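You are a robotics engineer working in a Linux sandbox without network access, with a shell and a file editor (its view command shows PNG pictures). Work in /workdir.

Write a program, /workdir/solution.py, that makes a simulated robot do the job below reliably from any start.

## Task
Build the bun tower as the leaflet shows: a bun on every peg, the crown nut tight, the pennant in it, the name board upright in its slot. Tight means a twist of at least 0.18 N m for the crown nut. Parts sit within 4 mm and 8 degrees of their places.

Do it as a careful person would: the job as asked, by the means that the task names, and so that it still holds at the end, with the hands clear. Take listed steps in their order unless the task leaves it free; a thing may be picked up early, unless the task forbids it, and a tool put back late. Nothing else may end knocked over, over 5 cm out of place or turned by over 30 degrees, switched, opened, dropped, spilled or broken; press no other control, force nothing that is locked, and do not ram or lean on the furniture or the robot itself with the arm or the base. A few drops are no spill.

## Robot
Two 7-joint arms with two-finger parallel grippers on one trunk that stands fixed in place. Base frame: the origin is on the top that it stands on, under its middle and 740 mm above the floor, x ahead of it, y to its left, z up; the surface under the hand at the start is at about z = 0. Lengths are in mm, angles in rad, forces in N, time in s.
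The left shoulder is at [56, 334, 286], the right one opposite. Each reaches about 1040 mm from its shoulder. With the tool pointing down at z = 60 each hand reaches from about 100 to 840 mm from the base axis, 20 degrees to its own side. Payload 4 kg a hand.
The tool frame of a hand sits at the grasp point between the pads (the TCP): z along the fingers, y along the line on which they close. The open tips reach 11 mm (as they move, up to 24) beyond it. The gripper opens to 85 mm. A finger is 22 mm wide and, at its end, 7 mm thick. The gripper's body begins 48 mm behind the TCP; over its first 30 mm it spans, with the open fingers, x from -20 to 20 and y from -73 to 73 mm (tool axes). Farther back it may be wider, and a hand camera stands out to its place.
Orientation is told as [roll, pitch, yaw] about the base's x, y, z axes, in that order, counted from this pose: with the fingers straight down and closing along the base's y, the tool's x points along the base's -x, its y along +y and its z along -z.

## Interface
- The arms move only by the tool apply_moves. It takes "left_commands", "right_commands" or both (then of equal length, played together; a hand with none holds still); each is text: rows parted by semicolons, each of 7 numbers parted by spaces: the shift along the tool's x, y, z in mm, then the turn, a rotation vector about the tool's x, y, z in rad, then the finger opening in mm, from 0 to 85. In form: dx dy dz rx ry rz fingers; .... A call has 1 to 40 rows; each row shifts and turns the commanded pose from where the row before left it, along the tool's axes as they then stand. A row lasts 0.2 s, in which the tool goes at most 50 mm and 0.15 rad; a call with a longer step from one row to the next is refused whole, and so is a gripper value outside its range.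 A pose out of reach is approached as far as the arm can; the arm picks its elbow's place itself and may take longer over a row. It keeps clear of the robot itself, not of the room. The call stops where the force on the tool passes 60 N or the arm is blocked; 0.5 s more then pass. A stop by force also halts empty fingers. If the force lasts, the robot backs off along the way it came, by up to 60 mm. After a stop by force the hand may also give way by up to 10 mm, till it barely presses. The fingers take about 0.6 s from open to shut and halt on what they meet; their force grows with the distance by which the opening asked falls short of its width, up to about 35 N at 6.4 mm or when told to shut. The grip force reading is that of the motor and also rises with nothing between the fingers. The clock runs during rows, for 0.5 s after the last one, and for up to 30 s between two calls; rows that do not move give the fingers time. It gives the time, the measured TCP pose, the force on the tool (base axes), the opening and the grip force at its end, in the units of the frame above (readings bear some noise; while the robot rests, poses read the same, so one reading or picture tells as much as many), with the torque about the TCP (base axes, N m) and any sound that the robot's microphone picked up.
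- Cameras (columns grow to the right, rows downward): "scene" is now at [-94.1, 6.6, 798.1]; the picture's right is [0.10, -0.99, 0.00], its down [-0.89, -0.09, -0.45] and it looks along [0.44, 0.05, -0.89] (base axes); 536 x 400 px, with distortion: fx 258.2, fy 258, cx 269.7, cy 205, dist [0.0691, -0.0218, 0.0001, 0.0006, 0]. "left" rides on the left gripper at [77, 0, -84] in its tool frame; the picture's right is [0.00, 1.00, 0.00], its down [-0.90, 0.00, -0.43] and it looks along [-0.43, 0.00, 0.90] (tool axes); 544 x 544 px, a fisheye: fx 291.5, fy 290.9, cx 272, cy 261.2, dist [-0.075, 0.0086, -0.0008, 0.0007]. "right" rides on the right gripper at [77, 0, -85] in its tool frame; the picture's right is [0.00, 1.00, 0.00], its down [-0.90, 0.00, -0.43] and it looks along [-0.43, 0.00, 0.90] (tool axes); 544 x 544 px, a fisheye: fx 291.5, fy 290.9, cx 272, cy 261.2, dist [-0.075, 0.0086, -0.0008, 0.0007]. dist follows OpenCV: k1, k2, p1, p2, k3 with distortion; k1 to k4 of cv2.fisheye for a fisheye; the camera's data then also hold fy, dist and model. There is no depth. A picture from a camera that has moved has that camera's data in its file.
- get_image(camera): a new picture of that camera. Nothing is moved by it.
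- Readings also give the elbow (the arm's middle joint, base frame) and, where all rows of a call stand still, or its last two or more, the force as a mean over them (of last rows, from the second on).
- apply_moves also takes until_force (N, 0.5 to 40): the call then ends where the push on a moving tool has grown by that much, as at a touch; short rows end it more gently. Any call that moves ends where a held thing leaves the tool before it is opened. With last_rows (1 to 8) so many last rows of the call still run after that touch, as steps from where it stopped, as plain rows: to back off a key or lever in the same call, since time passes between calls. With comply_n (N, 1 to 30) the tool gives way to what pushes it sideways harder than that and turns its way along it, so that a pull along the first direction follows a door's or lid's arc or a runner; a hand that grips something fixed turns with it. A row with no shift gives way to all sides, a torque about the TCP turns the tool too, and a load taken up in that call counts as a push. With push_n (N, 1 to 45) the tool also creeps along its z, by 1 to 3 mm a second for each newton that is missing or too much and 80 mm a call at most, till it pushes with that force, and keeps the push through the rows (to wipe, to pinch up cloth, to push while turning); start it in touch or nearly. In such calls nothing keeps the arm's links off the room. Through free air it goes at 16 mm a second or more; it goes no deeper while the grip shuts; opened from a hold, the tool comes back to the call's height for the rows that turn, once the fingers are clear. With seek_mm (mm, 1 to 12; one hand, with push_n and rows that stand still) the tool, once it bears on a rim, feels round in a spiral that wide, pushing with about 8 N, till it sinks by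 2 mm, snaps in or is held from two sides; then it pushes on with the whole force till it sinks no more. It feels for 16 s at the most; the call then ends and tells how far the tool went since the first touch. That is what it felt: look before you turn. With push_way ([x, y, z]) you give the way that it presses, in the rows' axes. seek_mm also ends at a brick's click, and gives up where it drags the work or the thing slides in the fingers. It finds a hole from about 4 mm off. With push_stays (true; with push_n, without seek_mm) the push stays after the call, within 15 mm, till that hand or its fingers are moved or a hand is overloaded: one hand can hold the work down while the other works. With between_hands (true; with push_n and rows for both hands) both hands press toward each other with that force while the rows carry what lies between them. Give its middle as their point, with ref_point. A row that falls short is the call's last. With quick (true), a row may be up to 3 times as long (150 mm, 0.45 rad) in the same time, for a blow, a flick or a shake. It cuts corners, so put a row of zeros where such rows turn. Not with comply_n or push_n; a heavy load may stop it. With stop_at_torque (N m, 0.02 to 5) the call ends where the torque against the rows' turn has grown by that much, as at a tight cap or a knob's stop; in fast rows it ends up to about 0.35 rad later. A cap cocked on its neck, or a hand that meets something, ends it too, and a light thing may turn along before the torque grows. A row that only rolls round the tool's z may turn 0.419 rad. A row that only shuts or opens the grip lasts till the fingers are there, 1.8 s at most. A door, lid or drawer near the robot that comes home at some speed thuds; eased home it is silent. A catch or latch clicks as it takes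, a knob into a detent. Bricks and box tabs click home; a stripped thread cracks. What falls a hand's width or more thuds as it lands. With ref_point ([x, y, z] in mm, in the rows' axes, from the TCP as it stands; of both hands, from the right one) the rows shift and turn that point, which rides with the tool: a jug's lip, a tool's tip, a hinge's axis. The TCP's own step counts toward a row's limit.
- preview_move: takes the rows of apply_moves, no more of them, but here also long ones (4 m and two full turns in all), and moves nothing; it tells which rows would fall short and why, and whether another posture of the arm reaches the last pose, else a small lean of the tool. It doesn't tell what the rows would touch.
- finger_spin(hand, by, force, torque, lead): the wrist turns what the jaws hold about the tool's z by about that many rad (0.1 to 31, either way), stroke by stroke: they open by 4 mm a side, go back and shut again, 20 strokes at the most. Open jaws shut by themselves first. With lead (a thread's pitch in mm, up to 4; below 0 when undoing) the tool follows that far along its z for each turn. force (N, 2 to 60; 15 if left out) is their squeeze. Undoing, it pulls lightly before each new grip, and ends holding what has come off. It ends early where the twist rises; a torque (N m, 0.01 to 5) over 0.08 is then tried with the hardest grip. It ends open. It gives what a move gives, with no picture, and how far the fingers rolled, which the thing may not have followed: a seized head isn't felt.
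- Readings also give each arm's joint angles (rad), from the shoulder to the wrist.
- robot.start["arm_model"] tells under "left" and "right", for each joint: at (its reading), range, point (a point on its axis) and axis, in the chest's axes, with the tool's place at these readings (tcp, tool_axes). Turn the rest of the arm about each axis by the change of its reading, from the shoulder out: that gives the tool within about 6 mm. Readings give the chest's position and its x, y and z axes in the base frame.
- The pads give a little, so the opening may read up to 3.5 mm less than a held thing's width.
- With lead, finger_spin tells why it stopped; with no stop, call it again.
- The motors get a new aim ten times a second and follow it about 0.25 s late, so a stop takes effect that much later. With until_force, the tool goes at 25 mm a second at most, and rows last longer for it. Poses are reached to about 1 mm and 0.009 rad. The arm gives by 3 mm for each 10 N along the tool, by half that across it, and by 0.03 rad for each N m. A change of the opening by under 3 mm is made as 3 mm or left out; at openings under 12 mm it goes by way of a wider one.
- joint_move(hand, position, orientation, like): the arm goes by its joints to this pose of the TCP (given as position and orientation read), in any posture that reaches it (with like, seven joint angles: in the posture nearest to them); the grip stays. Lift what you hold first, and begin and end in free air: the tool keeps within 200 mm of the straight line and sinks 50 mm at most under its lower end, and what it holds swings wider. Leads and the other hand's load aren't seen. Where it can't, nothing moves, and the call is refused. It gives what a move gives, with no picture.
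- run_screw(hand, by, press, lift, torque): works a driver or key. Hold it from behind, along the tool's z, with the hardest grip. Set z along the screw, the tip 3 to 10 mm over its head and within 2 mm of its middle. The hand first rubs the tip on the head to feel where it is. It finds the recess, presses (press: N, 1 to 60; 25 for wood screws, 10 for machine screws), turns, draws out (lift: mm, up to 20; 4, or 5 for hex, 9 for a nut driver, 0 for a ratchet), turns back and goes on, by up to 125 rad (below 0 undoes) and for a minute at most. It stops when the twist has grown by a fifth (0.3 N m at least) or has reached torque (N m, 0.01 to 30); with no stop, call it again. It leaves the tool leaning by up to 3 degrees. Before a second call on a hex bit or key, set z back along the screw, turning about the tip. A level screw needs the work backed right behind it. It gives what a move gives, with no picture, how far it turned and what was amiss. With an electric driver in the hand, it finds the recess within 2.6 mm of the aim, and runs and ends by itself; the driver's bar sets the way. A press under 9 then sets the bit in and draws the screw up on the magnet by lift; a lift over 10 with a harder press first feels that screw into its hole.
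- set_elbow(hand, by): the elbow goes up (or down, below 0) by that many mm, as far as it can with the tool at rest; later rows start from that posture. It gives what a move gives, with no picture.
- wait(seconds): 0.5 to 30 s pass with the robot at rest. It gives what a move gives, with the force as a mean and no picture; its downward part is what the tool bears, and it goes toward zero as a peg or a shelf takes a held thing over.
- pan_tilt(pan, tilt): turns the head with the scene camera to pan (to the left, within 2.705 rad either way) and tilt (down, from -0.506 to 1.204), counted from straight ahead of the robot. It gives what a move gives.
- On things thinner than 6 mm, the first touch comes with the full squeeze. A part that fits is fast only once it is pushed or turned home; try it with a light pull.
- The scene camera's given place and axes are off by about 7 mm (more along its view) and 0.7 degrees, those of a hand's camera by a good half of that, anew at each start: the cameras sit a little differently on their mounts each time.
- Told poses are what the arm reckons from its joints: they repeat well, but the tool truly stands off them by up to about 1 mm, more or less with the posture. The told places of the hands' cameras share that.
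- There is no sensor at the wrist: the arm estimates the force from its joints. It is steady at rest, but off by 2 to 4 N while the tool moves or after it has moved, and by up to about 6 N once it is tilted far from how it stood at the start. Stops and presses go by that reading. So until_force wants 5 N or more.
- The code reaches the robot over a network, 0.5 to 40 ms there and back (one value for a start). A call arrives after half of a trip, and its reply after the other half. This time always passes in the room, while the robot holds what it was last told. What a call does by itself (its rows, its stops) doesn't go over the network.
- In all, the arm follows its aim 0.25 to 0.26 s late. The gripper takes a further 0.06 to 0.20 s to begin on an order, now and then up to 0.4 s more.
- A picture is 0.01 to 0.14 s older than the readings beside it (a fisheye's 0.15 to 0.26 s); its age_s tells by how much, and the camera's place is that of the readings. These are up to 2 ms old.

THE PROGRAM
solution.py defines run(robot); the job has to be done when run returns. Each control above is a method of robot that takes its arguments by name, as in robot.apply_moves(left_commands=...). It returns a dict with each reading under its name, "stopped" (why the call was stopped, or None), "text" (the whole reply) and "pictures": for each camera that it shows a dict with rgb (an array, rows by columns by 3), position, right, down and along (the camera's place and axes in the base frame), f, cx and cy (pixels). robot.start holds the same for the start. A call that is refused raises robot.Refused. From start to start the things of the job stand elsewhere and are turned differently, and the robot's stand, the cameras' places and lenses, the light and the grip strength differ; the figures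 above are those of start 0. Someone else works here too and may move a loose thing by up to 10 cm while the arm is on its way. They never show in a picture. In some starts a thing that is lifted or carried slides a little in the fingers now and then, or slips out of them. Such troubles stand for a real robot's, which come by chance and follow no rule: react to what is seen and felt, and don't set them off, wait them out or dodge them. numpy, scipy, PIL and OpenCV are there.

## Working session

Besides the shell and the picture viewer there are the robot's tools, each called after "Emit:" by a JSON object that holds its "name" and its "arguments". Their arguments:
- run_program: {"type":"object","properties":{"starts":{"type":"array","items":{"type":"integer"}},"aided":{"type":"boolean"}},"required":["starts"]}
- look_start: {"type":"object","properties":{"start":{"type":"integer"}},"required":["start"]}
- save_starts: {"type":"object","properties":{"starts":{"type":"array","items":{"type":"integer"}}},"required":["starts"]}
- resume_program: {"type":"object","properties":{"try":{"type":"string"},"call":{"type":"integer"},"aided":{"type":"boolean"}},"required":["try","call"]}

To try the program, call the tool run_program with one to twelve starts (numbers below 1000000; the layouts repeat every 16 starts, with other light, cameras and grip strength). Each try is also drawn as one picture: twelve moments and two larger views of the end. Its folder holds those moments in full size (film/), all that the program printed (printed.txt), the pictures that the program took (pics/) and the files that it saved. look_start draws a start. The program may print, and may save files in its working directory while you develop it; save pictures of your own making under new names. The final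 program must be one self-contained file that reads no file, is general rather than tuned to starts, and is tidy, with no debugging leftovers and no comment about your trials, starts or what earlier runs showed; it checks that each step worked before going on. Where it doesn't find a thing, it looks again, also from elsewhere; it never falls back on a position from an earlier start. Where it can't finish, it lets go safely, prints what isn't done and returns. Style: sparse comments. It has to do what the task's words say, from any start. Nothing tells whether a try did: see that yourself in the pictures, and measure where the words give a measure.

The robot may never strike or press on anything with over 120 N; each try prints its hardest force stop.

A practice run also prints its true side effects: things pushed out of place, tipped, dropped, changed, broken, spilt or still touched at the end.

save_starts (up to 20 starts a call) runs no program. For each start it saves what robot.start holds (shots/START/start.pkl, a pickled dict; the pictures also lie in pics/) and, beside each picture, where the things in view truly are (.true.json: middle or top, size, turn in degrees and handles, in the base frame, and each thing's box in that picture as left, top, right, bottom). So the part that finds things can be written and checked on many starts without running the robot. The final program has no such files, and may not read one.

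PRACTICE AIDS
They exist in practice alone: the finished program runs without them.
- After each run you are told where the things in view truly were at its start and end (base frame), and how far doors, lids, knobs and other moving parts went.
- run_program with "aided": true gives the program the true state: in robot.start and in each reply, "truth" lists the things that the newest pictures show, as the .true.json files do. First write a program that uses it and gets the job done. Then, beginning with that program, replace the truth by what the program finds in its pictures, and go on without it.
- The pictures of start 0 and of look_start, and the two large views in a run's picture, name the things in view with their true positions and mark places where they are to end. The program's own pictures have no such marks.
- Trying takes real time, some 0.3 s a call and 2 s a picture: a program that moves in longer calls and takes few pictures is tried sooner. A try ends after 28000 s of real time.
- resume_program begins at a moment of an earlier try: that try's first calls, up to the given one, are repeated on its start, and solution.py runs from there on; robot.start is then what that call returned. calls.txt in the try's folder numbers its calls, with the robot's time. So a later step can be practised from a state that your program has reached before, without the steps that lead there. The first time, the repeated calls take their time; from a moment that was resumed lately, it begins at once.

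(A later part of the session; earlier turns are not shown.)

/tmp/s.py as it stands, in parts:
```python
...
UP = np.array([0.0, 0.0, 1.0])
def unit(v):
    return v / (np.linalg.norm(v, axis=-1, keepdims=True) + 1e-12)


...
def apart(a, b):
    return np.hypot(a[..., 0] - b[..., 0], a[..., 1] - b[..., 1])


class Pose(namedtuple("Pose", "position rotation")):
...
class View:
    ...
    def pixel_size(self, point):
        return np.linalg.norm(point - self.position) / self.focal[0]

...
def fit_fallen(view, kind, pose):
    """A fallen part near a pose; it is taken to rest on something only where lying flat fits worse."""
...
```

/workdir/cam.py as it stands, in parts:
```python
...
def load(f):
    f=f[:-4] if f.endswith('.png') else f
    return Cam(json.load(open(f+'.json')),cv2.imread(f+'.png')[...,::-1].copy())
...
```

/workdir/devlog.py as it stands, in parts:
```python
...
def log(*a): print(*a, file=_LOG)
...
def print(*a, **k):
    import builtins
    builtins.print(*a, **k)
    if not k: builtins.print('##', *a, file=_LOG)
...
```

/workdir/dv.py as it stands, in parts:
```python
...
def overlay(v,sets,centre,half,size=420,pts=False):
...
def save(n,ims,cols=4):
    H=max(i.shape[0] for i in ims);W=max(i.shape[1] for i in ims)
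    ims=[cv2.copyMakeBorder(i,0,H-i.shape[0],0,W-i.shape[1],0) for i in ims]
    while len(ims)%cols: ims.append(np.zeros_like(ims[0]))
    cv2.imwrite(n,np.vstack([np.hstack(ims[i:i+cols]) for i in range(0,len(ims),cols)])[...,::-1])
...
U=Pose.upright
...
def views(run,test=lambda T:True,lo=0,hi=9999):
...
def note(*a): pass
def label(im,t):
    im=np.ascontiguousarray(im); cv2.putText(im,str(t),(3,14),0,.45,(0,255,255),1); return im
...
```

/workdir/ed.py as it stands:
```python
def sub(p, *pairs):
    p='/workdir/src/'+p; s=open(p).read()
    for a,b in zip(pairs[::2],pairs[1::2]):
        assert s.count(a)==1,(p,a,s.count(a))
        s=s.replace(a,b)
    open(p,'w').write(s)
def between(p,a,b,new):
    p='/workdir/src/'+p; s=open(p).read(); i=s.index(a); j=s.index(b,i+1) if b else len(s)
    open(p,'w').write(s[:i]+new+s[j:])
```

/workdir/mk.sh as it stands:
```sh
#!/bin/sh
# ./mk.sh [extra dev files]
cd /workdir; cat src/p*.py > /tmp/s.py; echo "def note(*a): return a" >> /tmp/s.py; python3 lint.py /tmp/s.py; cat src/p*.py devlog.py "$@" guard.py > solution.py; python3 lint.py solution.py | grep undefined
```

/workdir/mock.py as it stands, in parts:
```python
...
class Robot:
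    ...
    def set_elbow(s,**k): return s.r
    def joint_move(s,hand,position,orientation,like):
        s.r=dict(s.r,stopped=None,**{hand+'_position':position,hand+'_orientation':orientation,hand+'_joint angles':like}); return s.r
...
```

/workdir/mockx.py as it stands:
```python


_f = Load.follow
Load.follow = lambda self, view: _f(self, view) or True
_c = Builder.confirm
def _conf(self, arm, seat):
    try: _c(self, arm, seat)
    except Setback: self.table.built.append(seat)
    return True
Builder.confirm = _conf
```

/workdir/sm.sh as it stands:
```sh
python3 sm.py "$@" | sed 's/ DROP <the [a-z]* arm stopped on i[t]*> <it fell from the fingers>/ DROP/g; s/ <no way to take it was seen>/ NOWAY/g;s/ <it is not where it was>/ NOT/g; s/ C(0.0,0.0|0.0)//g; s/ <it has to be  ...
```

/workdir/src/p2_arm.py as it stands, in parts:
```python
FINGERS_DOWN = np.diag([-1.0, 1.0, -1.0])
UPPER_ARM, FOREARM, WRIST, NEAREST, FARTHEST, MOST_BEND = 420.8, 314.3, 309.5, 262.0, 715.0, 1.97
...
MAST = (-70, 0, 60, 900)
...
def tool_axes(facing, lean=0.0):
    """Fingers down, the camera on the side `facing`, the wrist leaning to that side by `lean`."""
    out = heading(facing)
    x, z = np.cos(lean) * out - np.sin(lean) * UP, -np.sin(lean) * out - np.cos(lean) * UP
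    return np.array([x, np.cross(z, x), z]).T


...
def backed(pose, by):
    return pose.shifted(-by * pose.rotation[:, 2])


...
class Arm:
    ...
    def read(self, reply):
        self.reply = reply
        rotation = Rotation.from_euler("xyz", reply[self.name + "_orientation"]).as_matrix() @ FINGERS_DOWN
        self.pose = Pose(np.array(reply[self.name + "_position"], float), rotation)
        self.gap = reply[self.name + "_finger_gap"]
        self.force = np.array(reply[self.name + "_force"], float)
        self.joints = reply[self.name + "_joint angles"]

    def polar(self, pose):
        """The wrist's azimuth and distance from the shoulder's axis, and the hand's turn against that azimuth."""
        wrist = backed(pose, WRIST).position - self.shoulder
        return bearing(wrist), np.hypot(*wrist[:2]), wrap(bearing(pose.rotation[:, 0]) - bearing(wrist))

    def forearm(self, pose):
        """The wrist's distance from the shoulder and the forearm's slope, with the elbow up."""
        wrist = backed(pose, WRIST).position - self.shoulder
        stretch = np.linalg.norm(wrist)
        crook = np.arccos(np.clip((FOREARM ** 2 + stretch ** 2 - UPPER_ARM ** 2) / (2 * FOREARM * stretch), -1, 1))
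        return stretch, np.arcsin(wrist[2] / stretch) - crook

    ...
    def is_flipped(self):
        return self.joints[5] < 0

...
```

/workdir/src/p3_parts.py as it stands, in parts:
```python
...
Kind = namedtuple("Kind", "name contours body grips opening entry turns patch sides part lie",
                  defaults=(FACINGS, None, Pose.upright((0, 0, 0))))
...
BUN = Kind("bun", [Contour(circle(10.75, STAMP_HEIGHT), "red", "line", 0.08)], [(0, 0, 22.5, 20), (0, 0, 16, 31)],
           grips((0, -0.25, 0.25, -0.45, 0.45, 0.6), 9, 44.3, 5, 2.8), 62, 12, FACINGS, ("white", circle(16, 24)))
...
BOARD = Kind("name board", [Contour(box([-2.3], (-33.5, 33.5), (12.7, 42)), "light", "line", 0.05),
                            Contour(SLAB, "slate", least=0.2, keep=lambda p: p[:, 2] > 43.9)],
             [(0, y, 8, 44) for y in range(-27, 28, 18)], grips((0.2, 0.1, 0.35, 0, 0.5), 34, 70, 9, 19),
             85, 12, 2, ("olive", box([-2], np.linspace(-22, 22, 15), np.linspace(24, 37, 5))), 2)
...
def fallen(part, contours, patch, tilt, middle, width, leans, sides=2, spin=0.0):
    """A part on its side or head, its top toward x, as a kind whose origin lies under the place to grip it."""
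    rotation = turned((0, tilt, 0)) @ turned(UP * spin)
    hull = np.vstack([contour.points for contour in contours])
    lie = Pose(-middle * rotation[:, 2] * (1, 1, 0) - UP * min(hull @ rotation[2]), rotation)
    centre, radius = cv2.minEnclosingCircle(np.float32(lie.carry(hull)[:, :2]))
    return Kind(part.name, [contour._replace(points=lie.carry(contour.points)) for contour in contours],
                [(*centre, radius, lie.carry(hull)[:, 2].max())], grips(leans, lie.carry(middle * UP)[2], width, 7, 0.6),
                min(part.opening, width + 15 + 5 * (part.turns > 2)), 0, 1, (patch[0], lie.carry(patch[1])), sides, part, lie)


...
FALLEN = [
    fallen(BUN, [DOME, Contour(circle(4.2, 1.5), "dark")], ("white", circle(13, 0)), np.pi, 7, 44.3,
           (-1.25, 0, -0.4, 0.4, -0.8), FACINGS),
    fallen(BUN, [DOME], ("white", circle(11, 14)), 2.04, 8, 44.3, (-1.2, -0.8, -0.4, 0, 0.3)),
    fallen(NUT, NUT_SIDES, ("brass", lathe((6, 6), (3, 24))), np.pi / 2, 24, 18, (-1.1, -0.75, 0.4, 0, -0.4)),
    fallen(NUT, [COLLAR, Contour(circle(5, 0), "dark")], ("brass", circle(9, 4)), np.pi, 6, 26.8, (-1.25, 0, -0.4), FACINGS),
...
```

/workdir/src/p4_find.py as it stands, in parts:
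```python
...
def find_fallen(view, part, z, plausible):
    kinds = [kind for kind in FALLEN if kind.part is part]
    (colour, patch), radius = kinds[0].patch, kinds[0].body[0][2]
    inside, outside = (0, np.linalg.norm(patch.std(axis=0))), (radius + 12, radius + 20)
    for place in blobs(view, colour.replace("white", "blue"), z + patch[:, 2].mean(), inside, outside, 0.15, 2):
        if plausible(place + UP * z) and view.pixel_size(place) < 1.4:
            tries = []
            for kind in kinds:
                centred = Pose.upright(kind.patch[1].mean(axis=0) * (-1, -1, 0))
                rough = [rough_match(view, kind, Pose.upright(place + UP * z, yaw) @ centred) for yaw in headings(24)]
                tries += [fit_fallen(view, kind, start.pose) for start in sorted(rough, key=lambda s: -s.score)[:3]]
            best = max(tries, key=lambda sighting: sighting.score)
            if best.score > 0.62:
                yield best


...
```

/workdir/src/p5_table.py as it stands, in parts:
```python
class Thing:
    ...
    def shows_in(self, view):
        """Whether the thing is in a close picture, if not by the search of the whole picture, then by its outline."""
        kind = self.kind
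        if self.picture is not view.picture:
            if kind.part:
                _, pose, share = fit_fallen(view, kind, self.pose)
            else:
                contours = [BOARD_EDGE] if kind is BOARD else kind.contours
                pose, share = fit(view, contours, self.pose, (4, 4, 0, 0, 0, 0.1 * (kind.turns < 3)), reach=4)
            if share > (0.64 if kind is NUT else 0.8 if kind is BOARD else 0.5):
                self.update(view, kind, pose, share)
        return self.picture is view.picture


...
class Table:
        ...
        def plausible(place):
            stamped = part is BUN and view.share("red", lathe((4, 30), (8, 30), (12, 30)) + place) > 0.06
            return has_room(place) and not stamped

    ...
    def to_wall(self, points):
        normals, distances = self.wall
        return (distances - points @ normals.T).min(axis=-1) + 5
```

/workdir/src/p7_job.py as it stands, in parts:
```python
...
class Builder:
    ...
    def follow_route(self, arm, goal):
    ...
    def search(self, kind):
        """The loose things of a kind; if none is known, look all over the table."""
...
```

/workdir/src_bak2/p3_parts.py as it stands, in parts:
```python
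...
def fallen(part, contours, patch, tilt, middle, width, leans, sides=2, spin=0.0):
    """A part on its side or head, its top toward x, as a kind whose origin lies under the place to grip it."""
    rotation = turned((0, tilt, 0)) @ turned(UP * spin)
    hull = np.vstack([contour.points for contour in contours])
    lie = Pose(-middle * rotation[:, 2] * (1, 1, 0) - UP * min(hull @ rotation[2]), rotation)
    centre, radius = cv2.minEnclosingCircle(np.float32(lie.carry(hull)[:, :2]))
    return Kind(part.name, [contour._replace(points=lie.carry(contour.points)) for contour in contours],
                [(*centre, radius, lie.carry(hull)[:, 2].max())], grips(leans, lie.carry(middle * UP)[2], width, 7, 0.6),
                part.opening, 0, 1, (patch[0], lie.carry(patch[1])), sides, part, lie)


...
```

```bash
cd /workdir && grep "out of reach" runs/031_start24/log.txt | tail -1 | sed 's/err \[[^]]*\] \[[^]]*\] F \[[^]]*\]//; s/hand out of reach, approached as far as the arm can//' | cut -c1-150; cat > t37.py <<'E'
from dv import *
class Rb: start=pickle.load(open('shots/0/start.pkl','rb'))
print(np.array(Rb.start['arm_model']['left']['range']).round(2).tolist())
A={n:Arm(Rb,n) for n in('left','right')}; R=[]
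for f in glob.glob('keep/0[23]*/log.txt'):
    L=open(f).read().split('\n')
    for i,l in enumerate(L):
        m=re.match(r'take .*\] (\w+) (\S+) (\S+) .*FALLEN',l)
        if m and float(m[2])<-.85:
            j=next(j for j in range(i+1,len(L)) if L[j].startswith(('  look','##')))
            if L[j][0]=='#': continue
            p=np.array(re.search(r'\[([^\]]*)\]',L[j-1])[1].split(),float); q=re.search(r' q (\S+) (\S+)',L[j-1])
            a=A[m[1]]; P=Pose(p,tool_axes(float(m[3]),float(m[2]))); az,r,t=a.polar(P); st,sl=a.forearm(P)
            b,s,al=P.rotation[:,2]@tool_axes(az,-np.pi/2-sl)
            w=unit(backed(P,WRIST).position-a.shoulder); off=np.arccos(w@P.rotation[:,2]); crook=np.arcsin(w[2])-sl
            R.append((float(q[2]),round(b,2),round(off-crook,2),int(st)))
print(sorted(R))
E
python3 t37.py | sed 's/np.float64//g; s/(\([-0-9.]*\))/\1/g'
```

```text
  645 l [173.1 620.8 360. ]  g 35.6 q -0.7 -1.9 -3.1  left : row 2 (row 2: joint 1, 7 at its end (1 is at the shoulder); short by 19.0 mm and 0.087 ra
[[-3.05, 3.05], [-2.2, 2.2], [-3.05, 3.05], [0.03, 2.53], [-3.05, 3.05], [-2.04, 2.04], [-3.05, 3.05]]
[(-1.6, -0.29, 0.6, 488), (-1.0, 0.22, -0.01, 361), (-0.8, 0.38, -0.25, 338), (-0.1, 0.11, -0.06, 304), (-0.1, 0.29, -0.13, 342), (-0.1, 0.29, -0.05, 401), (-0.0, 0.22, -0.01, 362), (0.2, 0.14, 0.08, 391), (0.4, 0.01, 0.17, 372), (0.5, -0.25, 0.39, 352), (0.5, -0.21, 0.41, 486), (0.5, -0.14, 0.32, 396), (0.6, -0.11, 0.51, 499), (0.6, -0.08, 0.28, 383), (0.6, -0.03, 0.09, 332), (0.7, -0.4, 0.59, 455), (0.7, -0.16, 0.57, 567), (0.7, -0.13, 0.41, 475), (0.8, -0.68, 0.82, 351), (0.8, -0.68, 0.82, 353), (0.9, -0.65, 0.84, 382), (1.0, -0.29, 0.62, 466), (1.0, -0.27, 0.59, 457), (1.0, -0.08, 0.44, 478), (1.0, 0.18, 0.14, 452), (1.1, -0.71, 1.07, 477), (1.1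, -0.67, 1.04, 477), (1.1, -0.67, 1.04, 478), (1.1, -0.61, 0.86, 421), (1.1, 0.04, 0.26, 451), (1.2, -0.8, 1.15, 457), (1.2, -0.7, 1.17, 500), (1.2, -0.55, 0.93, 486), (1.2, -0.22, 0.59, 484), (1.2, 0.03, 0.25, 431), (1.2, 0.07, 0.25, 455), (1.3, -0.54, 1.1, 539), (1.3, -0.32, 0.59, 432), (1.4, -0.94, 1.35, 480), (1.4, -0.52, 1.03, 523), (1.5, -0.93, 1.4, 486), (1.5, -0.88, 1.48, 528), (1.5, -0.87, 1.4, 521), (1.5, -0.73, 1.22, 521), (1.5, -0.51, 1.13, 589), (1.5, 0.41, -0.23, 376), (1.6, -0.89, 1.53, 540), (1.6, -0.89, 1.57, 563), (1.6, -0.89, 1.59, 552), (1.6, -0.88, 1.56, 562), (1.6, -0.81, 1.52, 584), (1.6, -0.78, 1.4, 562), (1.6, 0.23, -0.12, 350), (1.9, -0.83, 1.85, 693)]
```

```bash
cd /workdir && python3 - <<'E'
from ed import *
between('p2_arm.py','        back, aside, along =','        return min(stretch','''        forearm, line = tool_axes(azimuth, -slope)[:, 0], unit(backed(pose, WRIST).position - self.shoulder)
        tool = pose.rotation[:, 2]
        bend, off_line, crook = np.arccos(np.clip([tool @ forearm, tool @ line, forearm @ line], -1, 1))
        # Wherever the elbow goes, the wrist stays bent by off_line - crook; straight, it could flip.
        bend = min(MOST_BEND - bend, off_line - crook - 0.1)
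''')
between('p2_arm.py','    def is_flipped','    def fingers','''    def is_flipped(self):
        return self.joints[5] < 0

    def is_wound(self):
        return self.is_flipped() or abs(self.joints[0]) > 2.7 or abs(self.joints[2]) > 1.9

    def raise_elbow(self):
        """Undo a sideways lean of the elbow, but not all of it where its highest place is behind the shoulder."""
        slope = self.forearm(self.pose)[1]
        ahead = self.polar(self.pose)[1] - FOREARM * np.cos(slope) > 80
        sag = backed(self.pose, WRIST).position[2] - FOREARM * np.sin(slope) - self.reply[self.name + "_elbow"][2]
        if (sag > 60 or ahead and abs(self.joints[2]) > 0.9) and self.joints[1] > 0 and not self.is_flipped():
            with contextlib.suppress(self.robot.Refused):
                self.read(self.robot.set_elbow(hand=self.name, by=300 if ahead else float(min(sag - 30, 300))))
                self.aim = self.pose
                note("elbow", round(sag), ahead, self.reply[self.name + "_joint angles"], self.reply["stopped"])

    def unwind(self, azimuth):
        """Take the plain posture at a station near the shoulder; a flipped wrist is first straightened and rolled."""
        station = self.station(azimuth, 380, 0, 360)
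        azimuth, slope = self.polar(station)[0], self.forearm(station)[1]
        plain = [azimuth, 0.2, 0, 1.4 - slope, 0, np.pi / 2 + slope, 0]
        straight = backed(Pose(backed(station, WRIST).position, tool_axes(azimuth, -plain[5])), -WRIST)
        stages = [(straight, [*self.joints[:5], 0, self.joints[6]]), (straight, [*plain[:5], 0, 0]), *2 * [(station, plain)]]
        for pose, like in stages if self.is_flipped() else stages[-1:]:
            angles = Rotation.from_matrix(pose.rotation @ FINGERS_DOWN).as_euler("xyz")
            with contextlib.suppress(self.robot.Refused):
                self.read(self.robot.joint_move(hand=self.name, position=pose.position.tolist(),
                                                orientation=angles.tolist(), like=list(map(float, like))))
                note("unwind", np.array(self.joints), self.reply["stopped"])
        self.aim = self.pose

''')
between('p7_job.py','        if arm.is_flipped() or','        self.follow_route(arm, goal)','''        if arm.is_wound():
            azimuth, _, turn = np.multiply(arm.polar(arm.aim), arm.inward)
            azimuth = np.clip(azimuth, -1.2, -1.2 if arm.is_flipped() else 0.8)
            with contextlib.suppress(Setback):
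                self.follow_route(arm, arm.station(azimuth, 312, np.copysign(1.5, turn), 360))
            if arm.pose.position[2] > 330 and self.table.to_wall(arm.pose.position) > 120 + 110 * arm.is_flipped():
                arm.unwind(azimuth)
''')
E
./mk.sh mockx.py
cat > t38.py <<'E'
from dv import *
ims=[]
for run in ('031_start19','031_start21','031_start28'):
    L=open(f'keep/{run}/log.txt').read().split('\n')
    for i,l in enumerate(L):
        m=re.match(r'take bun \[(.*)\] (\w+) (\S+) (\S+) .*FALLEN',l)
        if m and float(m[3])==-1.25:
            j=next(j for j in range(i+1,len(L)) if L[j].startswith(('  look','##')))
            if L[j][0]=='#' or L[j+1][0]!='#': continue
            p=np.array(re.search(r'\[([^\]]*)\]',L[j-1])[1].split(),float); c=np.array(m[1].split(),float)
            v=next(views(run,lambda T:np.linalg.norm(T.position-p)<8))
            K=FALLEN[0]; s=fit_fallen(v,K,U(c*(1,1,0)))
            ims.append(label(overlay(v,[(k.points,s.pose) for k in K.contours],c+15*UP,50,200),'%s %d %s %.2f'%(run[-2:],v.k,L[j+1][14:17],s.score)))
save('v/a.png',ims,5)
E
python3 t38.py
```

```text
unused globals []
long lines [537] lines 1671
```

View /workdir/v/a.png

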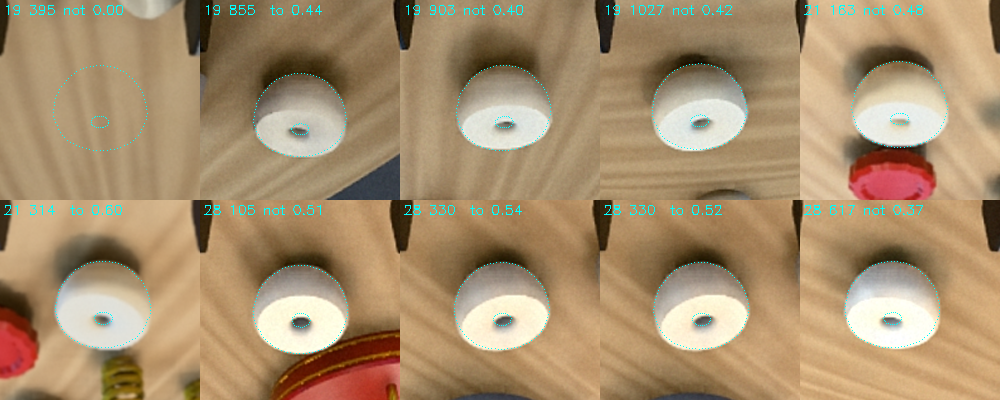

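```bash
cd /workdir && python3 - <<'E'
from ed import *
sub('p4_find.py','''        if plausible(place + UP * z) and view.pixel_size(place) < 1.4:''','''        from_above = apart(place, view.position) < 2 * (view.position[2] - z) - 180
        if from_above and view.pixel_size(place) < 1.4 and plausible(place + UP * z):''')
sub('p5_table.py','0.8 if kind is BOARD else 0.5)','0.8 if kind is BOARD else 0.3 if kind.part is BUN else 0.5)')
sub('p3_parts.py','''    return Kind(part.name, [''','''    opening = min(part.opening, width + (20 if part.turns > 2 else 15))
    return Kind(part.name, [''','min(part.opening, width + 15 + 5 * (part.turns > 2)), 0, 1','opening, 0, 1')
E
./mk.sh mockx.py; (time python3 mock.py 027_start63 100) 2>&1 | sort | uniq -c | tail -8; grep -c CREEP /tmp/mock/log.txt; grep "^take" /tmp/mock/log.txt | awk '{print $2,$(NF-2),$NF}' | tr '\n' ';'; echo;  grep "^take" keep/027_start63/log.txt | awk '{print $2,$(NF-2),$NF}' | tr '\n' ';'; ./mk.sh
```

```text
unused globals []
long lines [] lines 1673
      1 
      1 The bun tower is built.
      3 bun: it is not where it was
      1 real	1m0.564s
      1 sys	0m0.996s
      1 user	1m11.672s
0
bun -0.25 1.8;bun 0.25 2.2;bun 0.6 3.7;bun 0.45 2.5;bun 0.25 2.3;bun 0.45 2.1;bun 0.45 1.9;wide 0.45 1.3;bun 0 1.2;bun 0.25 3.6;bun 0 1.3;bun 0 1.6;small 0 0.7;bun 0.45 2.7;bun 0.25 1.6;bun 0.45 2.3;bun 0.45 2.2;crown 0 0.7;pennant 0 1.1;name 0 3.8;
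bun -0.25 1.8;bun 0.25 2.2;bun 0.6 3.7;bun 0.45 2.5;bun 0.25 2.4;bun 0.25 1.3;bun 0.45 1.9;wide 0.45 1.3;bun 0 1.2;bun 0.45 3.8;bun 0 1.2;bun 0.25 2.1;bun 0 1.2;small 0 0.7;bun 0 1.2;bun 0.25 2.3;bun 0.45 2.6;bun 0.45 2.7;bun 0 0.8;crown 0 0.7;pennant 0 1.1;name 0 3.8;unused globals []
long lines [] lines 1673
```

Emit:
{"name": "run_program", "arguments": {"starts": [67,85,79,54,55,58]}}

```text
start 67: the program ran to its end; ended at 3578 s after 985 calls; force stops 0; side effects: none; picture: runs/032_start67/film.png
truly, at the start (base frame, mm): bun tower base middle [195.0, -65.0, 92.0], turned -84.0 degrees; wide tower tier middle [271.0, -305.0, 26.0], turned -87.0 degrees; small tower tier middle [471.0, -399.0, 26.0], turned -85.0 degrees; model bun middle [61.0, 172.0, 16.0], turned -4.0 degrees; model bun middle [425.0, -105.0, 16.0], turned 31.0 degrees; model bun middle [231.0, 138.0, 16.0], turned 74.0 degrees; model bun middle [326.0, 343.0, 16.0], turned -172.0 degrees; model bun middle [400.0, 8.0, 16.0], turned -33.0 degrees; model bun middle [354.0, 118.0, 16.0], turned -15.0 degrees; model bun middle [458.0, 338.0, 16.0], turned -64.0 degrees; model bun middle [216.0, 339.0, 16.0], turned -26.0 degrees; model bun middle [489.0, 152.0, 16.0], turned 67.0 degrees; model bun middle [208.0, 227.0, 16.0], turned 179.0 degrees; model bun middle [465.0, 263.0, 16.0], turned 54.0 degrees; model bun middle [380.0, 261.0, 16.0], turned -58.0 degrees; pennant middle [437.0, -305.0, 43.0], turned -3.0 degrees
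truly, at the end (base frame, mm): bun tower base middle [194.0, -65.0, 92.0], turned -84.0 degrees; wide tower tier middle [205.0, -65.0, 96.0], turned 5.0 degrees; small tower tier middle [205.0, -65.0, 148.0], turned 37.0 degrees; model bun middle [231.0, -123.0, 40.0], turned 32.0 degrees; model bun middle [149.0, -32.0, 40.0], turned -99.0 degrees; model bun middle [269.0, -57.0, 40.0], turned 51.0 degrees; model bun middle [182.0, -33.0, 144.0], turned 134.0 degrees; model bun middle [219.0, -2.0, 40.0], turned -43.0 degrees; model bun middle [157.0, -107.0, 40.0], turned -84.0 degrees; model bun middle [189.0, -102.0, 144.0], turned -178.0 degrees; model bun middle [245.0, -98.0, 92.0], turned -37.0 degrees; model bun middle [167.0, -32.0, 92.0], turned 11.0 degrees; model bun middle [239.0, -26.0, 92.0], turned 154.0 degrees; model bun middle [246.0, -60.0, 144.0], turned 119.0 degrees; model bun middle [172.0, -104.0, 92.0], turned -127.0 degrees; pennant middle [206.0, -87.0, 224.0], turned -85.0 degrees
Not done: the name board could not be seated. Not on the tower: 1 x name board

start 85: the program ran to its end; ended at 3428 s after 1344 calls; force stops 0; side effects: none; picture: runs/032_start85/film.png
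truly, at the start (base frame, mm): bun tower base middle [335.0, -268.0, 92.0], turned -85.0 degrees; wide tower tier middle [108.0, -504.0, 26.0], turned -83.0 degrees; small tower tier middle [410.0, -611.0, 26.0], turned 176.0 degrees; model bun middle [123.0, -251.0, 16.0], turned -18.0 degrees; model bun middle [108.0, 84.0, 16.0], turned 81.0 degrees; model bun middle [328.0, -31.0, 16.0], turned -1.0 degrees; model bun middle [31.0, -121.0, 16.0], turned 126.0 degrees; model bun middle [251.0, -422.0, 16.0], turned 101.0 degrees; model bun middle [338.0, 79.0, 16.0], turned -57.0 degrees; model bun middle [509.0, 27.0, 16.0], turned -61.0 degrees; model bun middle [431.0, 113.0, 16.0], turned -58.0 degrees; model bun middle [301.0, -124.0, 16.0], turned 139.0 degrees; model bun middle [181.0, -86.0, 16.0], turned 37.0 degrees; model bun middle [435.0, 21.0, 16.0], turned 29.0 degrees; model bun middle [439.0, -62.0, 16.0], turned 174.0 degrees; pennant middle [354.0, -508.0, 43.0], turned -26.0 degrees
truly, at the end (base frame, mm): bun tower base middle [335.0, -268.0, 92.0], turned -85.0 degrees; wide tower tier middle [346.0, -266.0, 96.0], turned 5.0 degrees; small tower tier middle [345.0, -266.0, 148.0], turned -84.0 degrees; model bun middle [292.0, -233.0, 40.0], turned 91.0 degrees; model bun middle [329.0, -303.0, 144.0], turned 88.0 degrees; model bun middle [370.0, -325.0, 40.0], turned -114.0 degrees; model bun middle [384.0, -262.0, 144.0], turned -83.0 degrees; model bun middle [360.0, -204.0, 40.0], turned 133.0 degrees; model bun middle [384.0, -298.0, 92.0], turned -141.0 degrees; model bun middle [313.0, -305.0, 92.0], turned -102.0 degrees; model bun middle [321.0, -234.0, 144.0], turned -82.0 degrees; model bun middle [409.0, -261.0, 40.0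], turned 113.0 degrees; model bun middle [378.0, -227.0, 92.0], turned 31.0 degrees; model bun middle [307.0, -234.0, 92.0], turned -14.0 degrees; model bun middle [297.0, -308.0, 40.0], turned 135.0 degrees; pennant middle [346.0, -289.0, 223.0], turned -88.0 degrees
name board: it did not go in
name board: it did not go in
name board: it has to be taken another way
Not done: the name board could not be seated. Not on the tower: 1 x name board

start 79: the program ran to its end; ended at 806 s after 301 calls; force stops 0; side effects: none; picture: runs/032_start79/film.png
truly, at the start (base frame, mm): bun tower base middle [273.0, -572.0, 92.0], turned -90.0 degrees; wide tower tier middle [43.0, -778.0, 26.0], turned 4.0 degrees; small tower tier middle [291.0, -926.0, 26.0], turned -16.0 degrees; model bun middle [36.0, -579.0, 16.0], turned -157.0 degrees; model bun middle [5.0, -156.0, 16.0], turned -37.0 degrees; model bun middle [443.0, -318.0, 16.0], turned 77.0 degrees; model bun middle [456.0, -200.0, 16.0], turned 7.0 degrees; model bun middle [164.0, -404.0, 16.0], turned -24.0 degrees; model bun middle [307.0, -389.0, 16.0], turned 89.0 degrees; model bun middle [205.0, -264.0, 16.0], turned -50.0 degrees; model bun middle [170.0, -177.0, 16.0], turned -118.0 degrees; model bun middle [236.0, -83.0, 16.0], turned 86.0 degrees; model bun middle [341.0, -122.0, 16.0], turned -54.0 degrees; model bun middle [4.0, -498.0, 16.0], turned 139.0 degrees; model bun middle [315.0, -310.0, 16.0], turned -148.0 degrees; pennant middle [290.0, -807.0, 43.0], turned 16.0 degrees
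truly, at the end (base frame, mm): bun tower base middle [272.0, -572.0, 92.0], turned -90.0 degrees; wide tower tier middle [283.0, -572.0, 96.0], turned 0.0 degrees; small tower tier middle [283.0, -573.0, 148.0], turned 30.0 degrees; model bun middle [231.0, -535.0, 40.0], turned 128.0 degrees; model bun middle [262.0, -608.0, 144.0], turned 158.0 degrees; model bun middle [319.0, -536.0, 92.0], turned 75.0 degrees; model bun middle [320.0, -609.0, 92.0], turned -69.0 degrees; model bun middle [303.0, -511.0, 40.0], turned 49.0 degrees; model bun middle [347.0, -573.0, 40.0], turned -137.0 degrees; model bun middle [247.0, -536.0, 92.0], turned 128.0 degrees; model bun middle [247.0, -608.0, 92.0], turned 62.0 degrees; model bun middle [263.0, -538.0, 144.0], turned -5.0 degrees; model bun middle [323.0, -573.0, 144.0], turned -128.0 degrees; model bun middle [302.0, -634.0, 40.0], turned 169.0 degrees; model bun middle [230.0, -610.0, 40.0], turned 152.0 degrees; pennant middle [283.0, -594.0, 224.0], turned -88.0 degrees
The bun tower is built.

start 54: the program ran to its end; ended at 1057 s after 336 calls; force stops 0; side effects: none; picture: runs/032_start54/film.png
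truly, at the start (base frame, mm): bun tower base middle [382.0, -3.0, 92.0], turned -95.0 degrees; wide tower tier middle [167.0, -204.0, 26.0], turned -93.0 degrees; small tower tier middle [323.0, -404.0, 26.0], turned 153.0 degrees; model bun middle [145.0, -36.0, 16.0], turned -17.0 degrees; model bun middle [222.0, 87.0, 16.0], turned 8.0 degrees; model bun middle [309.0, 336.0, 16.0], turned -120.0 degrees; model bun middle [386.0, 154.0, 16.0], turned 103.0 degrees; model bun middle [302.0, -150.0, 16.0], turned -175.0 degrees; model bun middle [215.0, 258.0, 16.0], turned 52.0 degrees; model bun middle [336.0, 256.0, 16.0], turned 3.0 degrees; model bun middle [329.0, 453.0, 16.0], turned -58.0 degrees; model bun middle [490.0, 141.0, 16.0], turned -80.0 degrees; model bun middle [486.0, 224.0, 16.0], turned 4.0 degrees; model bun middle [194.0, 404.0, 16.0], turned 39.0 degrees; model bun middle [572.0, 298.0, 16.0], turned -174.0 degrees; pennant middle [475.0, -282.0, 43.0], turned -11.0 degrees
truly, at the end (base frame, mm): bun tower base middle [374.0, -48.0, 92.0], turned -102.0 degrees; wide tower tier middle [384.0, -51.0, 96.0], turned -4.0 degrees; small tower tier middle [384.0, -51.0, 148.0], turned 137.0 degrees; model bun middle [391.0, -114.0, 40.0], turned -58.0 degrees; model bun middle [326.0, -76.0, 40.0], turned -49.0 degrees; model bun middle [417.0, -88.0, 92.0], turned -161.0 degrees; model bun middle [447.0, -65.0, 40.0], turned 120.0 degrees; model bun middle [344.0, -84.0, 92.0], turned -14.0 degrees; model bun middle [350.0, -12.0, 92.0], turned 14.0 degrees; model bun middle [356.0, -81.0, 144.0], turned -118.0 degrees; model bun middle [341.0, -3.0, 40.0], turned -91.0 degrees; model bun middle [422.0, -17.0, 92.0], turned -92.0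 degrees; model bun middle [373.0, -14.0, 144.0], turned -106.0 degrees; model bun middle [422.0, -61.0, 144.0], turned -52.0 degrees; pennant middle [381.0, -73.0, 224.0], turned -101.0 degrees; name board middle [282.0, -29.0, 30.0], turned -103.0 degrees
bun: its seat is not where it was
pennant: it is not where it was
The bun tower is built.

start 55: the program ran to its end; ended at 1024 s after 359 calls; force stops 0; side effects: none; picture: runs/032_start55/film.png
truly, at the start (base frame, mm): bun tower base middle [293.0, -106.0, 92.0], turned -78.0 degrees; wide tower tier middle [355.0, -315.0, 26.0], turned -78.0 degrees; small tower tier middle [447.0, -476.0, 26.0], turned -87.0 degrees; model bun middle [476.0, -158.0, 16.0], turned -142.0 degrees; model bun middle [280.0, 78.0, 16.0], turned -169.0 degrees; model bun middle [201.0, 53.0, 16.0], turned -16.0 degrees; model bun middle [243.0, 235.0, 16.0], turned -13.0 degrees; model bun middle [531.0, 217.0, 16.0], turned -123.0 degrees; model bun middle [109.0, 21.0, 16.0], turned -96.0 degrees; model bun middle [437.0, 30.0, 16.0], turned 162.0 degrees; model bun middle [52.0, 195.0, 16.0], turned 75.0 degrees; model bun middle [312.0, 156.0, 16.0], turned 18.0 degrees; model bun middle [463.0, 321.0, 16.0], turned -178.0 degrees; model bun middle [188.0, 350.0, 16.0], turned 124.0 degrees; model bun middle [361.0, 46.0, 16.0], turned 11.0 degrees; pennant middle [523.0, -325.0, 43.0], turned 3.0 degrees
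truly, at the end (base frame, mm): bun tower base middle [293.0, -106.0, 92.0], turned -78.0 degrees; wide tower tier middle [304.0, -104.0, 96.0], turned 10.0 degrees; small tower tier middle [303.0, -104.0, 148.0], turned 42.0 degrees; model bun middle [311.0, -40.0, 40.0], turned -130.0 degrees; model bun middle [246.0, -78.0, 40.0], turned 68.0 degrees; model bun middle [260.0, -151.0, 40.0], turned -94.0 degrees; model bun middle [274.0, -147.0, 92.0], turned -94.0 degrees; model bun middle [346.0, -133.0, 92.0], turned 160.0 degrees; model bun middle [333.0, -62.0, 92.0], turned -85.0 degrees; model bun middle [335.0, -160.0, 40.0], turned 144.0 degrees; model bun middle [291.0, -141.0, 144.0], turned 41.0 degrees; model bun middle [262.0, -75.0, 92.0], turned 0.0 degrees; model bun middle [343.0, -95.0, 144.0], turned -167.0 degrees; model bun middle [276.0, -74.0, 144.0], turned -17.0 degrees; model bun middle [367.0, -91.0, 40.0], turned 37.0 degrees; pennant middle [308.0, -125.0, 223.0], turned -79.0 degrees
bun: it has to be taken another way
bun: the fingers did not close on it
bun: the right arm stopped on its way
bun: it has to be taken another way
bun: the right arm stopped on its way
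The bun tower is built.

start 58: the program ran to its end; ended at 512 s after 220 calls; force stops 0; side effects: bt bun2 on the floor; picture: runs/032_start58/film.png
truly, at the start (base frame, mm): bun tower base middle [368.0, -92.0, 92.0], turned -84.0 degrees; wide tower tier middle [248.0, -292.0, 26.0], turned 96.0 degrees; small tower tier middle [489.0, -465.0, 26.0], turned -131.0 degrees; model bun middle [412.0, 212.0, 16.0], turned 34.0 degrees; model bun middle [315.0, 319.0, 16.0], turned 90.0 degrees; model bun middle [94.0, 200.0, 16.0], turned 26.0 degrees; model bun middle [147.0, -14.0, 16.0], turned -85.0 degrees; model bun middle [123.0, 87.0, 16.0], turned 17.0 degrees; model bun middle [384.0, 105.0, 16.0], turned 9.0 degrees; model bun middle [220.0, 37.0, 16.0], turned 144.0 degrees; model bun middle [213.0, 196.0, 16.0], turned -150.0 degrees; model bun middle [582.0, 264.0, 16.0], turned 114.0 degrees; model bun middle [151.0, 290.0, 16.0], turned -100.0 degrees; model bun middle [530.0, 182.0, 16.0], turned 19.0 degrees; model bun middle [452.0, 336.0, 16.0], turned -136.0 degrees; pennant middle [515.0, -318.0, 43.0], turned 39.0 degrees
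truly, at the end (base frame, mm): bun tower base middle [368.0, -93.0, 92.0], turned -84.0 degrees; wide tower tier middle [379.0, -91.0, 96.0], turned 96.0 degrees; small tower tier middle [489.0, -465.0, 26.0], turned -131.0 degrees; model bun middle [331.0, -135.0, 40.0], turned -51.0 degrees; model bun middle [315.0, 319.0, 16.0], turned 90.0 degrees; model bun middle [-207.0, -750.0, -724.0], turned 105.0 degrees; model bun middle [323.0, -59.0, 40.0], turned 131.0 degrees; model bun middle [393.0, -30.0, 40.0], turned -166.0 degrees; model bun middle [339.0, -59.0, 92.0], turned 149.0 degrees; model bun middle [582.0, 264.0, 16.0], turned 114.0 degrees; model bun middle [151.0, 290.0, 16.0], turned -100.0 degrees; model bun middle [452.0, 336.0, 16.0], turned -136.0 degrees; crown nut middle [328.0, -475.0, 16.0], turned -111.0 degrees; pillar spring middle [202.0, 448.0, 35.0], turned -84.0 degrees; pillar spring middle [272.0, 455.0, 35.0], turned -84.0 degrees; cup die middle [203.0, 534.0, 13.0], turned -84.0 degrees
bun: the right arm stopped on its way
bun: it fell from the fingers
bun: the right arm stopped on its way
bun: the right arm stopped on its way
bun: the right arm stopped on its way
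bun: the right arm stopped on its way
bun: the right arm stopped on its way
bun: the right arm stopped on its way
bun: the right arm stopped on its way
bun: the right arm stopped on its way
bun: the right arm stopped on its way
bun: the right arm stopped on its way
bun: the right arm stopped on its way
bun: the right arm stopped on its way
bun: the right arm stopped on its way
bun: the right arm stopped on its way
bun: the right arm stopped on its way
bun: the right arm stopped on its way
bun: the right arm stopped on its way
bun: the right arm stopped on its way
bun: the right arm stopped on its way
bun: the right arm stopped on its way
bun: the right arm stopped on its way
bun: the right arm stopped on its way
Not done: the bun could not be seated. Not on the tower: 5 x bun, 1 x small tier, 1 x crown nut, 1 x pennant, 1 x name board
```

```bash
cd /workdir && cp -r runs/032_* keep/; sh sm.sh runs/032_*; df -h /workdir | tail -1
```

```text
032_start54  | bun:l 6 . | bun:l . | bun:l . | bun:l T? . | bun:l0.25 7 . | wid:r0.45 t-4.6 . | bun:l . | bun:r . | bun:l0.45 . | bun:r-0.25 <its seat is not where it w> . q4 | sma:r0.25 t-7.2 . | bun:l . | bun:l0.45 6 . C(0.6,0.2|0.43) | bun:l0.6 CREEP H(0.3,0.2,0.3|33,7,0|0.67) . | cro:l . sp206 sp203 sp200 sp201 | pen:r0.25 NOT | pen:r0.25 . | nam:l0.1 H(0.3,-0.0,-3.4|0,-0,-0|0.89) 12 . C(-1.0,-0.8|0.48) <## The bun tower is built.> CREEP
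032_start55  | bun:l . | bun:l . | bun:l . | bun:l 7 . | bun:l . | wid:r0.45 t6.0 . | bun:r . | bun:l . | bun:l0.25 . | bun:r-0.25 OTHER | bun:r0.25 MISS | bun:l . | sma:r t-4.3 3 . . | bun:l . | bun:r0.6 <the right arm stopped on i> . | bun:r-0.25 CREEP OTHER | bun:r-0.25 <the right arm stopped on i> | bun:r-0.25 . | cro:r0.5 DOWN | cro:l . sp205 sp203 sp202 sp200 | pen:r H(1.1,1.9,0.7|31,-8,-14|0.58) . . | nam:l0.35 12 12 12 12 . c0.40 <## The bun tower is built.>
032_start58  | bun:l 9 7 . | bun:l . | bun:l . | bun:l . | bun:r0.25 . | wid:r0.45 t-4.2 99 . | bun:r . | bun:r . | bun:r-0.25 <the right arm stopped on i> <it fell from the fingers> | bun:l <the right arm stopped on i> | bun:l <the right arm stopped on i> | bun:l <the right arm stopped on i> | bun:l <the right arm stopped on i> | bun:l <the right arm stopped on i> | bun:l <the right arm stopped on i> | bun:l <the right arm stopped on i> | bun:l <the right arm stopped on i> | bun:l <the right arm stopped on i> | bun:l <the right arm stopped on i> | bun:l <the right arm stopped on i> | bun:l <the right arm stopped on i> | bun:l <the right arm stopped on i> | bun:l <the right arm stopped on i> | bun:l <the right arm stopped on i> | bun:l <the right arm stopped on i> | bun:l <the right arm stopped on i> | bun:l <the right arm stopped on i> | bun:l <the right arm stopped on i> | bun:l <the right arm stopped on i> | bun:l <the right arm stopped on i> | bun:l <the right arm stopped on i> <5 x bun, 1 x small tier, 1>
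032_start67  | bun:r T? . | bun:l . | bun:l . | bun:l . | bun:r-0.25 . | wid:r0.45 t0.7 . | bun:r . | bun:l . | bun:l . | bun:r0.25 . | sma:r t10.1 . | bun:l . q2 | bun:l . | bun:l . | cro:r0.3 DOWN | cro:l H(-0.3,0.1,0.7|19,33,-0|0.64) . . S . . sp206 sp204 sp201 | pen:r . . | nam:l0.2 DOWN | nam:l0.2 DOWN | nam:l0.2 DOWN | nam:l0.2 DOWN | nam:l0.2 DOWN | nam:l0.2 DOWN | nam:l0.2 DOWN | nam:l0.2 DOWN | nam:l0.2 DOWN | nam:l0.2 DOWN | nam:l0.2 DOWN | nam:l0.2 DOWN | nam:l0.2 DOWN | nam:l0.2 DOWN | nam:l0.2 DOWN | nam:l0.2 DOWN | nam:l0.2 DOWN | nam:l0.2 DOWN | nam:l0.2 DOWN | nam:l0.2 DOWN | nam:l0.2 DOWN | nam:l0.2 DOWN | nam:l0.2 DOWN | nam:l0.2 DOWN <1 x name board>
032_start79  | bun:r-0.25 . | bun:r0.6 . | bun:r0.25 . | bun:r-0.25 . | bun:r0.45 . C(0.2,-2.9|0.57) | wid:r0.45 t-6.7 112 112 S . | bun:r . | bun:r0.45 . | bun:r0.25 H(0.6,0.0,4.2|-141,82,0|0.61) 7 6 5 5 S 3 3 q4 | bun:r . | sma:r t-6.9 . | bun:r . | bun:r . | bun:r0.45 . | cro:r . sp205 sp205 sp201 | pen:r . . | nam:r0.1 . <## The bun tower is built.>
032_start85  | bun:l-0.25 8 8 S . | bun:l-0.25 . | bun:l0.45 . C(-2.1,0.4|0.6) | bun:l T? . | bun:r 7 . | wid:r0.45 t1.4 . | bun:l . q-3 | bun:l . | bun:r . q-2 | bun:r . | sma:r t6.4 . | bun:l-0.25 . q5 | bun:l . | bun:r . | cro:r . sp204 sp203 sp200 | pen:r . UNWIND | nam:r0.2 DOWN | nam:l0.1 H(2.8,-0.6,1.9|-3,-89,-3|0.54) 22 22 22 23 22 22 22 22 22 22 15 15 14 15 18 16 16 16 19 14 14 14 15 15 15 17 14 14 14 14 14 14 15 15 <it did not go in> H(-4.2,-0.3,-0.7|-11,123,-21|0.57) 19 20 14 12 12 15 12 12 17 17 17 17 16 16 18 18 17 17 17 17 13 12 17 12 12 17 17 12 12 18 18 12 12 <it did not go in> DOWN | nam:lF89 DOWN-lying | nam:r-1.1F89 DOWN-lying UNWIND | nam:r-1.1F89 DOWN-lying | nam:r-1.1F89 DOWN-lying | nam:r-1.1F89 DOWN-lying | nam:r-1.1F89 DOWN-lying UNWIND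 | nam:r-1.1F89 DOWN-lying | nam:r-1.1F89 DOWN-lying UNWIND | nam:r-1.1F89 DOWN-lying | nam:r-1.1F89 DOWN-lying | nam:r-1.1F89 DOWN-lying | nam:r-1.1F89 DOWN-lying | nam:r-1.1F89 DOWN-lying | nam:r-1.1F89 DOWN-lying | nam:r0.2 OTHER | nam:r-1.1F89 DOWN-lying | nam:r-1.1F89 DOWN-lying | nam:r-1.1F89 DOWN-lying | nam:r-1.1F89 DOWN-lying | nam:r-1.1F89 DOWN-lying <1 x name board>
/dev/vda        252G  8.3G   73G  11% /
```

```bash
cd /workdir
cat > cl.sh <<'E'
grep -v "^clear\|  look" | sed 's/err \[[^]]*\] \[[^]]*\] F \[[^]]*\]//; s/hand out of reach, approached as far as the arm can//; s/(1 is at the shoulder)//' | cut -c1-${1:-150}
E
n=$(grep -n "fell from" runs/032_start58/log.txt | head -1 | cut -d: -f1); sed -n "$((n-11)),+34p" runs/032_start58/log.txt | sh cl.sh; sed -n "$((n-3))p" runs/032_start58/log.txt | cut -c1-80; grep "out of reach" runs/032_start55/log.txt | sh cl.sh
```

```text
  357 r [ 87.4 179.4  94.4]  g 62.3 q -0.0 0.5 -0.4  
  361 r [ 92.6 196.6  26.6]  g 62.3 q 0.0 0.3 -0.4  
  363 r [ 92.6 196.6  26.6]  g 45.6 q 0.0 0.3 -0.4  
  364 r [ 92.6 196.6  86.6]  g 45.6 q -0.0 0.5 -0.4  
install bun 2 [ 345.5 -131.3   76. ]
  367 r [ 342.7 -131.6  170. ]  g 0.8 q 0.1 1.0 -0.4  heard: thud | stopped in row 12 (right hand): the held thing left the tool; the commanded pose i
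## bun: the right arm stopped on its way
  368 r [225.5 -16.6 219.7]  g 0.0 q 0.1 1.0 -0.4  heard: thud, thud
## bun: it fell from the fingers
  370 r [225.5 -16.6 219.7]  g 61.6 q 0.1 1.0 -0.4  
  373 r [256.1  41.  210.2]  g 85.1 q 0.0 1.4 0.0  
  383 r [ 148.4 -842.4  350. ]  g 85.1 q 0.6 1.6 1.2  
  393 l [160.7 -19.3 210.2]  g 85.1 q -0.5 1.0 1.2  
  399 l [260.  -71.7 210.2]  g 85.1 q -0.1 1.5 -0.1  
  402 l [184.8  32.1 210.2]  g 85.1 q -0.1 1.3 -0.1  
  412 l [148.4 842.4 350. ]  g 85.1 q 0.6 1.6 1.2  
  422 r [198.8 144.  210.2]  g 85.1 q 0.1 1.6 -0.2  
  427 r [ 95.2 100.6 210.2]  g 85.1 q -0.3 1.2 1.1  
  367 r [ 342.7 -131.6  170. ] err [-117.2  115.    49.7] [-73 233 508] F [ 0.8 
  550 r [269.  -65.6 223.3]  g 44.1 q 0.0 1.2 -1.9  right : row 8 (row 8: the arm would meet the other arm; short by 25.0 mm and 0.105 rad)
  594 r [-44.2 240.6  94.4]  g 61.5 q -0.2 0.7 -0.7  right : row 4 (row 4: the arm would meet the other arm; short by 5.0 mm and 0.122 rad)
```

```bash
cd /workdir && n=$(grep -n "fell from" runs/032_start58/log.txt | head -1 | cut -d: -f1); sed -n "$((n+24)),+34p" runs/032_start58/log.txt | sh cl.sh | grep -v "^##\|^take" | tail -9;  tail -4 runs/032_start58/log.txt | sh cl.sh; grep -A7 "^take name" runs/032_start67/log.txt | sh cl.sh 100 | grep "take\|down" | head -4; grep -h -A9 "^take name" keep/02[0-9]_start{19,3}/log.txt 2>/dev/null | sh cl.sh 100 | tail -7; grep "^tower\|^square\|^##" runs/032_start54/log.txt | tail -n +8 | cut -c1-80
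```

```text
  451 r [ 350.6 -196.1  210.2]  g 85.1 q 0.5 0.9 -1.3  
  458 r [ 148.4 -842.4  350. ]  g 85.1 q 0.8 1.6 1.3  
  468 l [110.  137.6 210.2]  g 85.1 q -0.5 1.2 -0.1  
  478 l [148.4 842.4 350. ]  g 85.1 q 0.6 1.6 1.2  
  489 r [156.1 218.8 210.2]  g 85.1 q 0.4 1.6 -0.8  
  492 r [-17.  231.8 187.6]  g 85.1 q 0.4 1.6 -0.6  right : row 4 (row 4: the arm would meet the other arm; short by 11.0 mm and 0.087 rad)
  494 r [ 148.4 -842.4  350. ]  g 85.1 q 0.4 1.6 -0.6  right : row 1 (row 1: the arm would meet the other arm; short by 35.0 mm and 0.0 rad)
  494 r [ 148.4 -842.4  350. ]  g 85.1 q 0.4 1.6 -0.6  right : row 1 (row 1: the arm would meet the other arm; short by 35.0 mm and 0.0 rad)
  495 r [ 148.4 -842.4  350. ]  g 85.1 q 0.4 1.6 -0.6  right : row 1 (row 1: the arm would meet the other arm; short by 35.0 mm and 0.0 rad)
  512 l [148.4 842.4 350. ]  g 62.3 q 0.6 1.6 1.2  
  512 r [ 148.4 -842.4  350. ]  g 85.1 q 0.4 1.6 -0.6  right : row 1 (row 1: the arm would meet the other arm; short by 35.0 mm and 0.0 rad)
mem 311 cpu 53
take name board [ 424. -235.    0.] left 0.2 3.1 12.4 
take name board [304.2 219.8   0. ] left 0.2 -0.54 12.1 
take name board [421.4 279.1   0. ] left 0.2 -0.0 12.1 
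take name board [301.3 220.    0. ] left 0.2 -0.52 12.1 
  1106 l [ 423.5 -132.6  111. ]  g 84.8 q -0.4 1.1 1.0  
  1111 l [ 425.6 -131.6   41. ]  g 84.8 q -0.3 1.0 1.0  
  1113 l [ 425.6 -131.6   41. ]  g 69.9 q -0.3 1.0 1.0  
  1115 l [ 425.6 -131.6  101. ]  g 69.9 q -0.4 1.1 1.0  
install name board None [100.4 -76.1   8. ]
  1119 l [100.5 -76.2 116.4]  g 69.9 q -0.6 0.8 1.1  
in hand [ 0.  -0.3  0.3] [ 0. -0. -0.] 0.9
square 0.2
tower True [392.   -7.2   0. ] [-5.  -0.8  0. ] [  0.4   0.6 -67. ]
square 0.7
tower True [392.3  -6.2   0. ] [-5.  -0.4  0. ] [  0.1  -0.  -67. ]
square 0.5
tower True [386.6 -46.8   0. ] [-5.  -0.7  0. ] [ -5.7 -40.6 -67. ]
## bun: its seat is not where it was
tower True [385.3 -48.9   0. ] [-5.  -5.5  0. ] [ -5.2  -4.6 -67. ]
square 4.5
tower True [384.6 -50.    0. ] [-5.   1.2  0. ] [  -0.     0.1 -117. ]
tower True [384.8 -50.4   0. ] [-13.1   1.2   0.3] [ -1.  -6. -67.]
square 0.3
tower True [384.7 -50.4   0. ] [-13.1   1.2   0.5] [ -0.1  -0.1 -67. ]
square -1.7
tower True [384.7 -50.9   0. ] [-13.1   1.2  -1.9] [  0.4   0.6 -66.9]
square 1.0
tower True [384.4 -50.7   0. ] [-13.1   1.2  -0.1] [  0.1  -0.1 -59. ]
## pennant: it is not where it was
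tower True [383.5 -49.4   0. ] [-13.1   1.2  -0.4] [  0.3  -1.5 -73. ]
tower True [384.8 -51.1   0. ] [-12.7   1.2  -0.3] [  0.6  -2.  -63.6]
## The bun tower is built.
```

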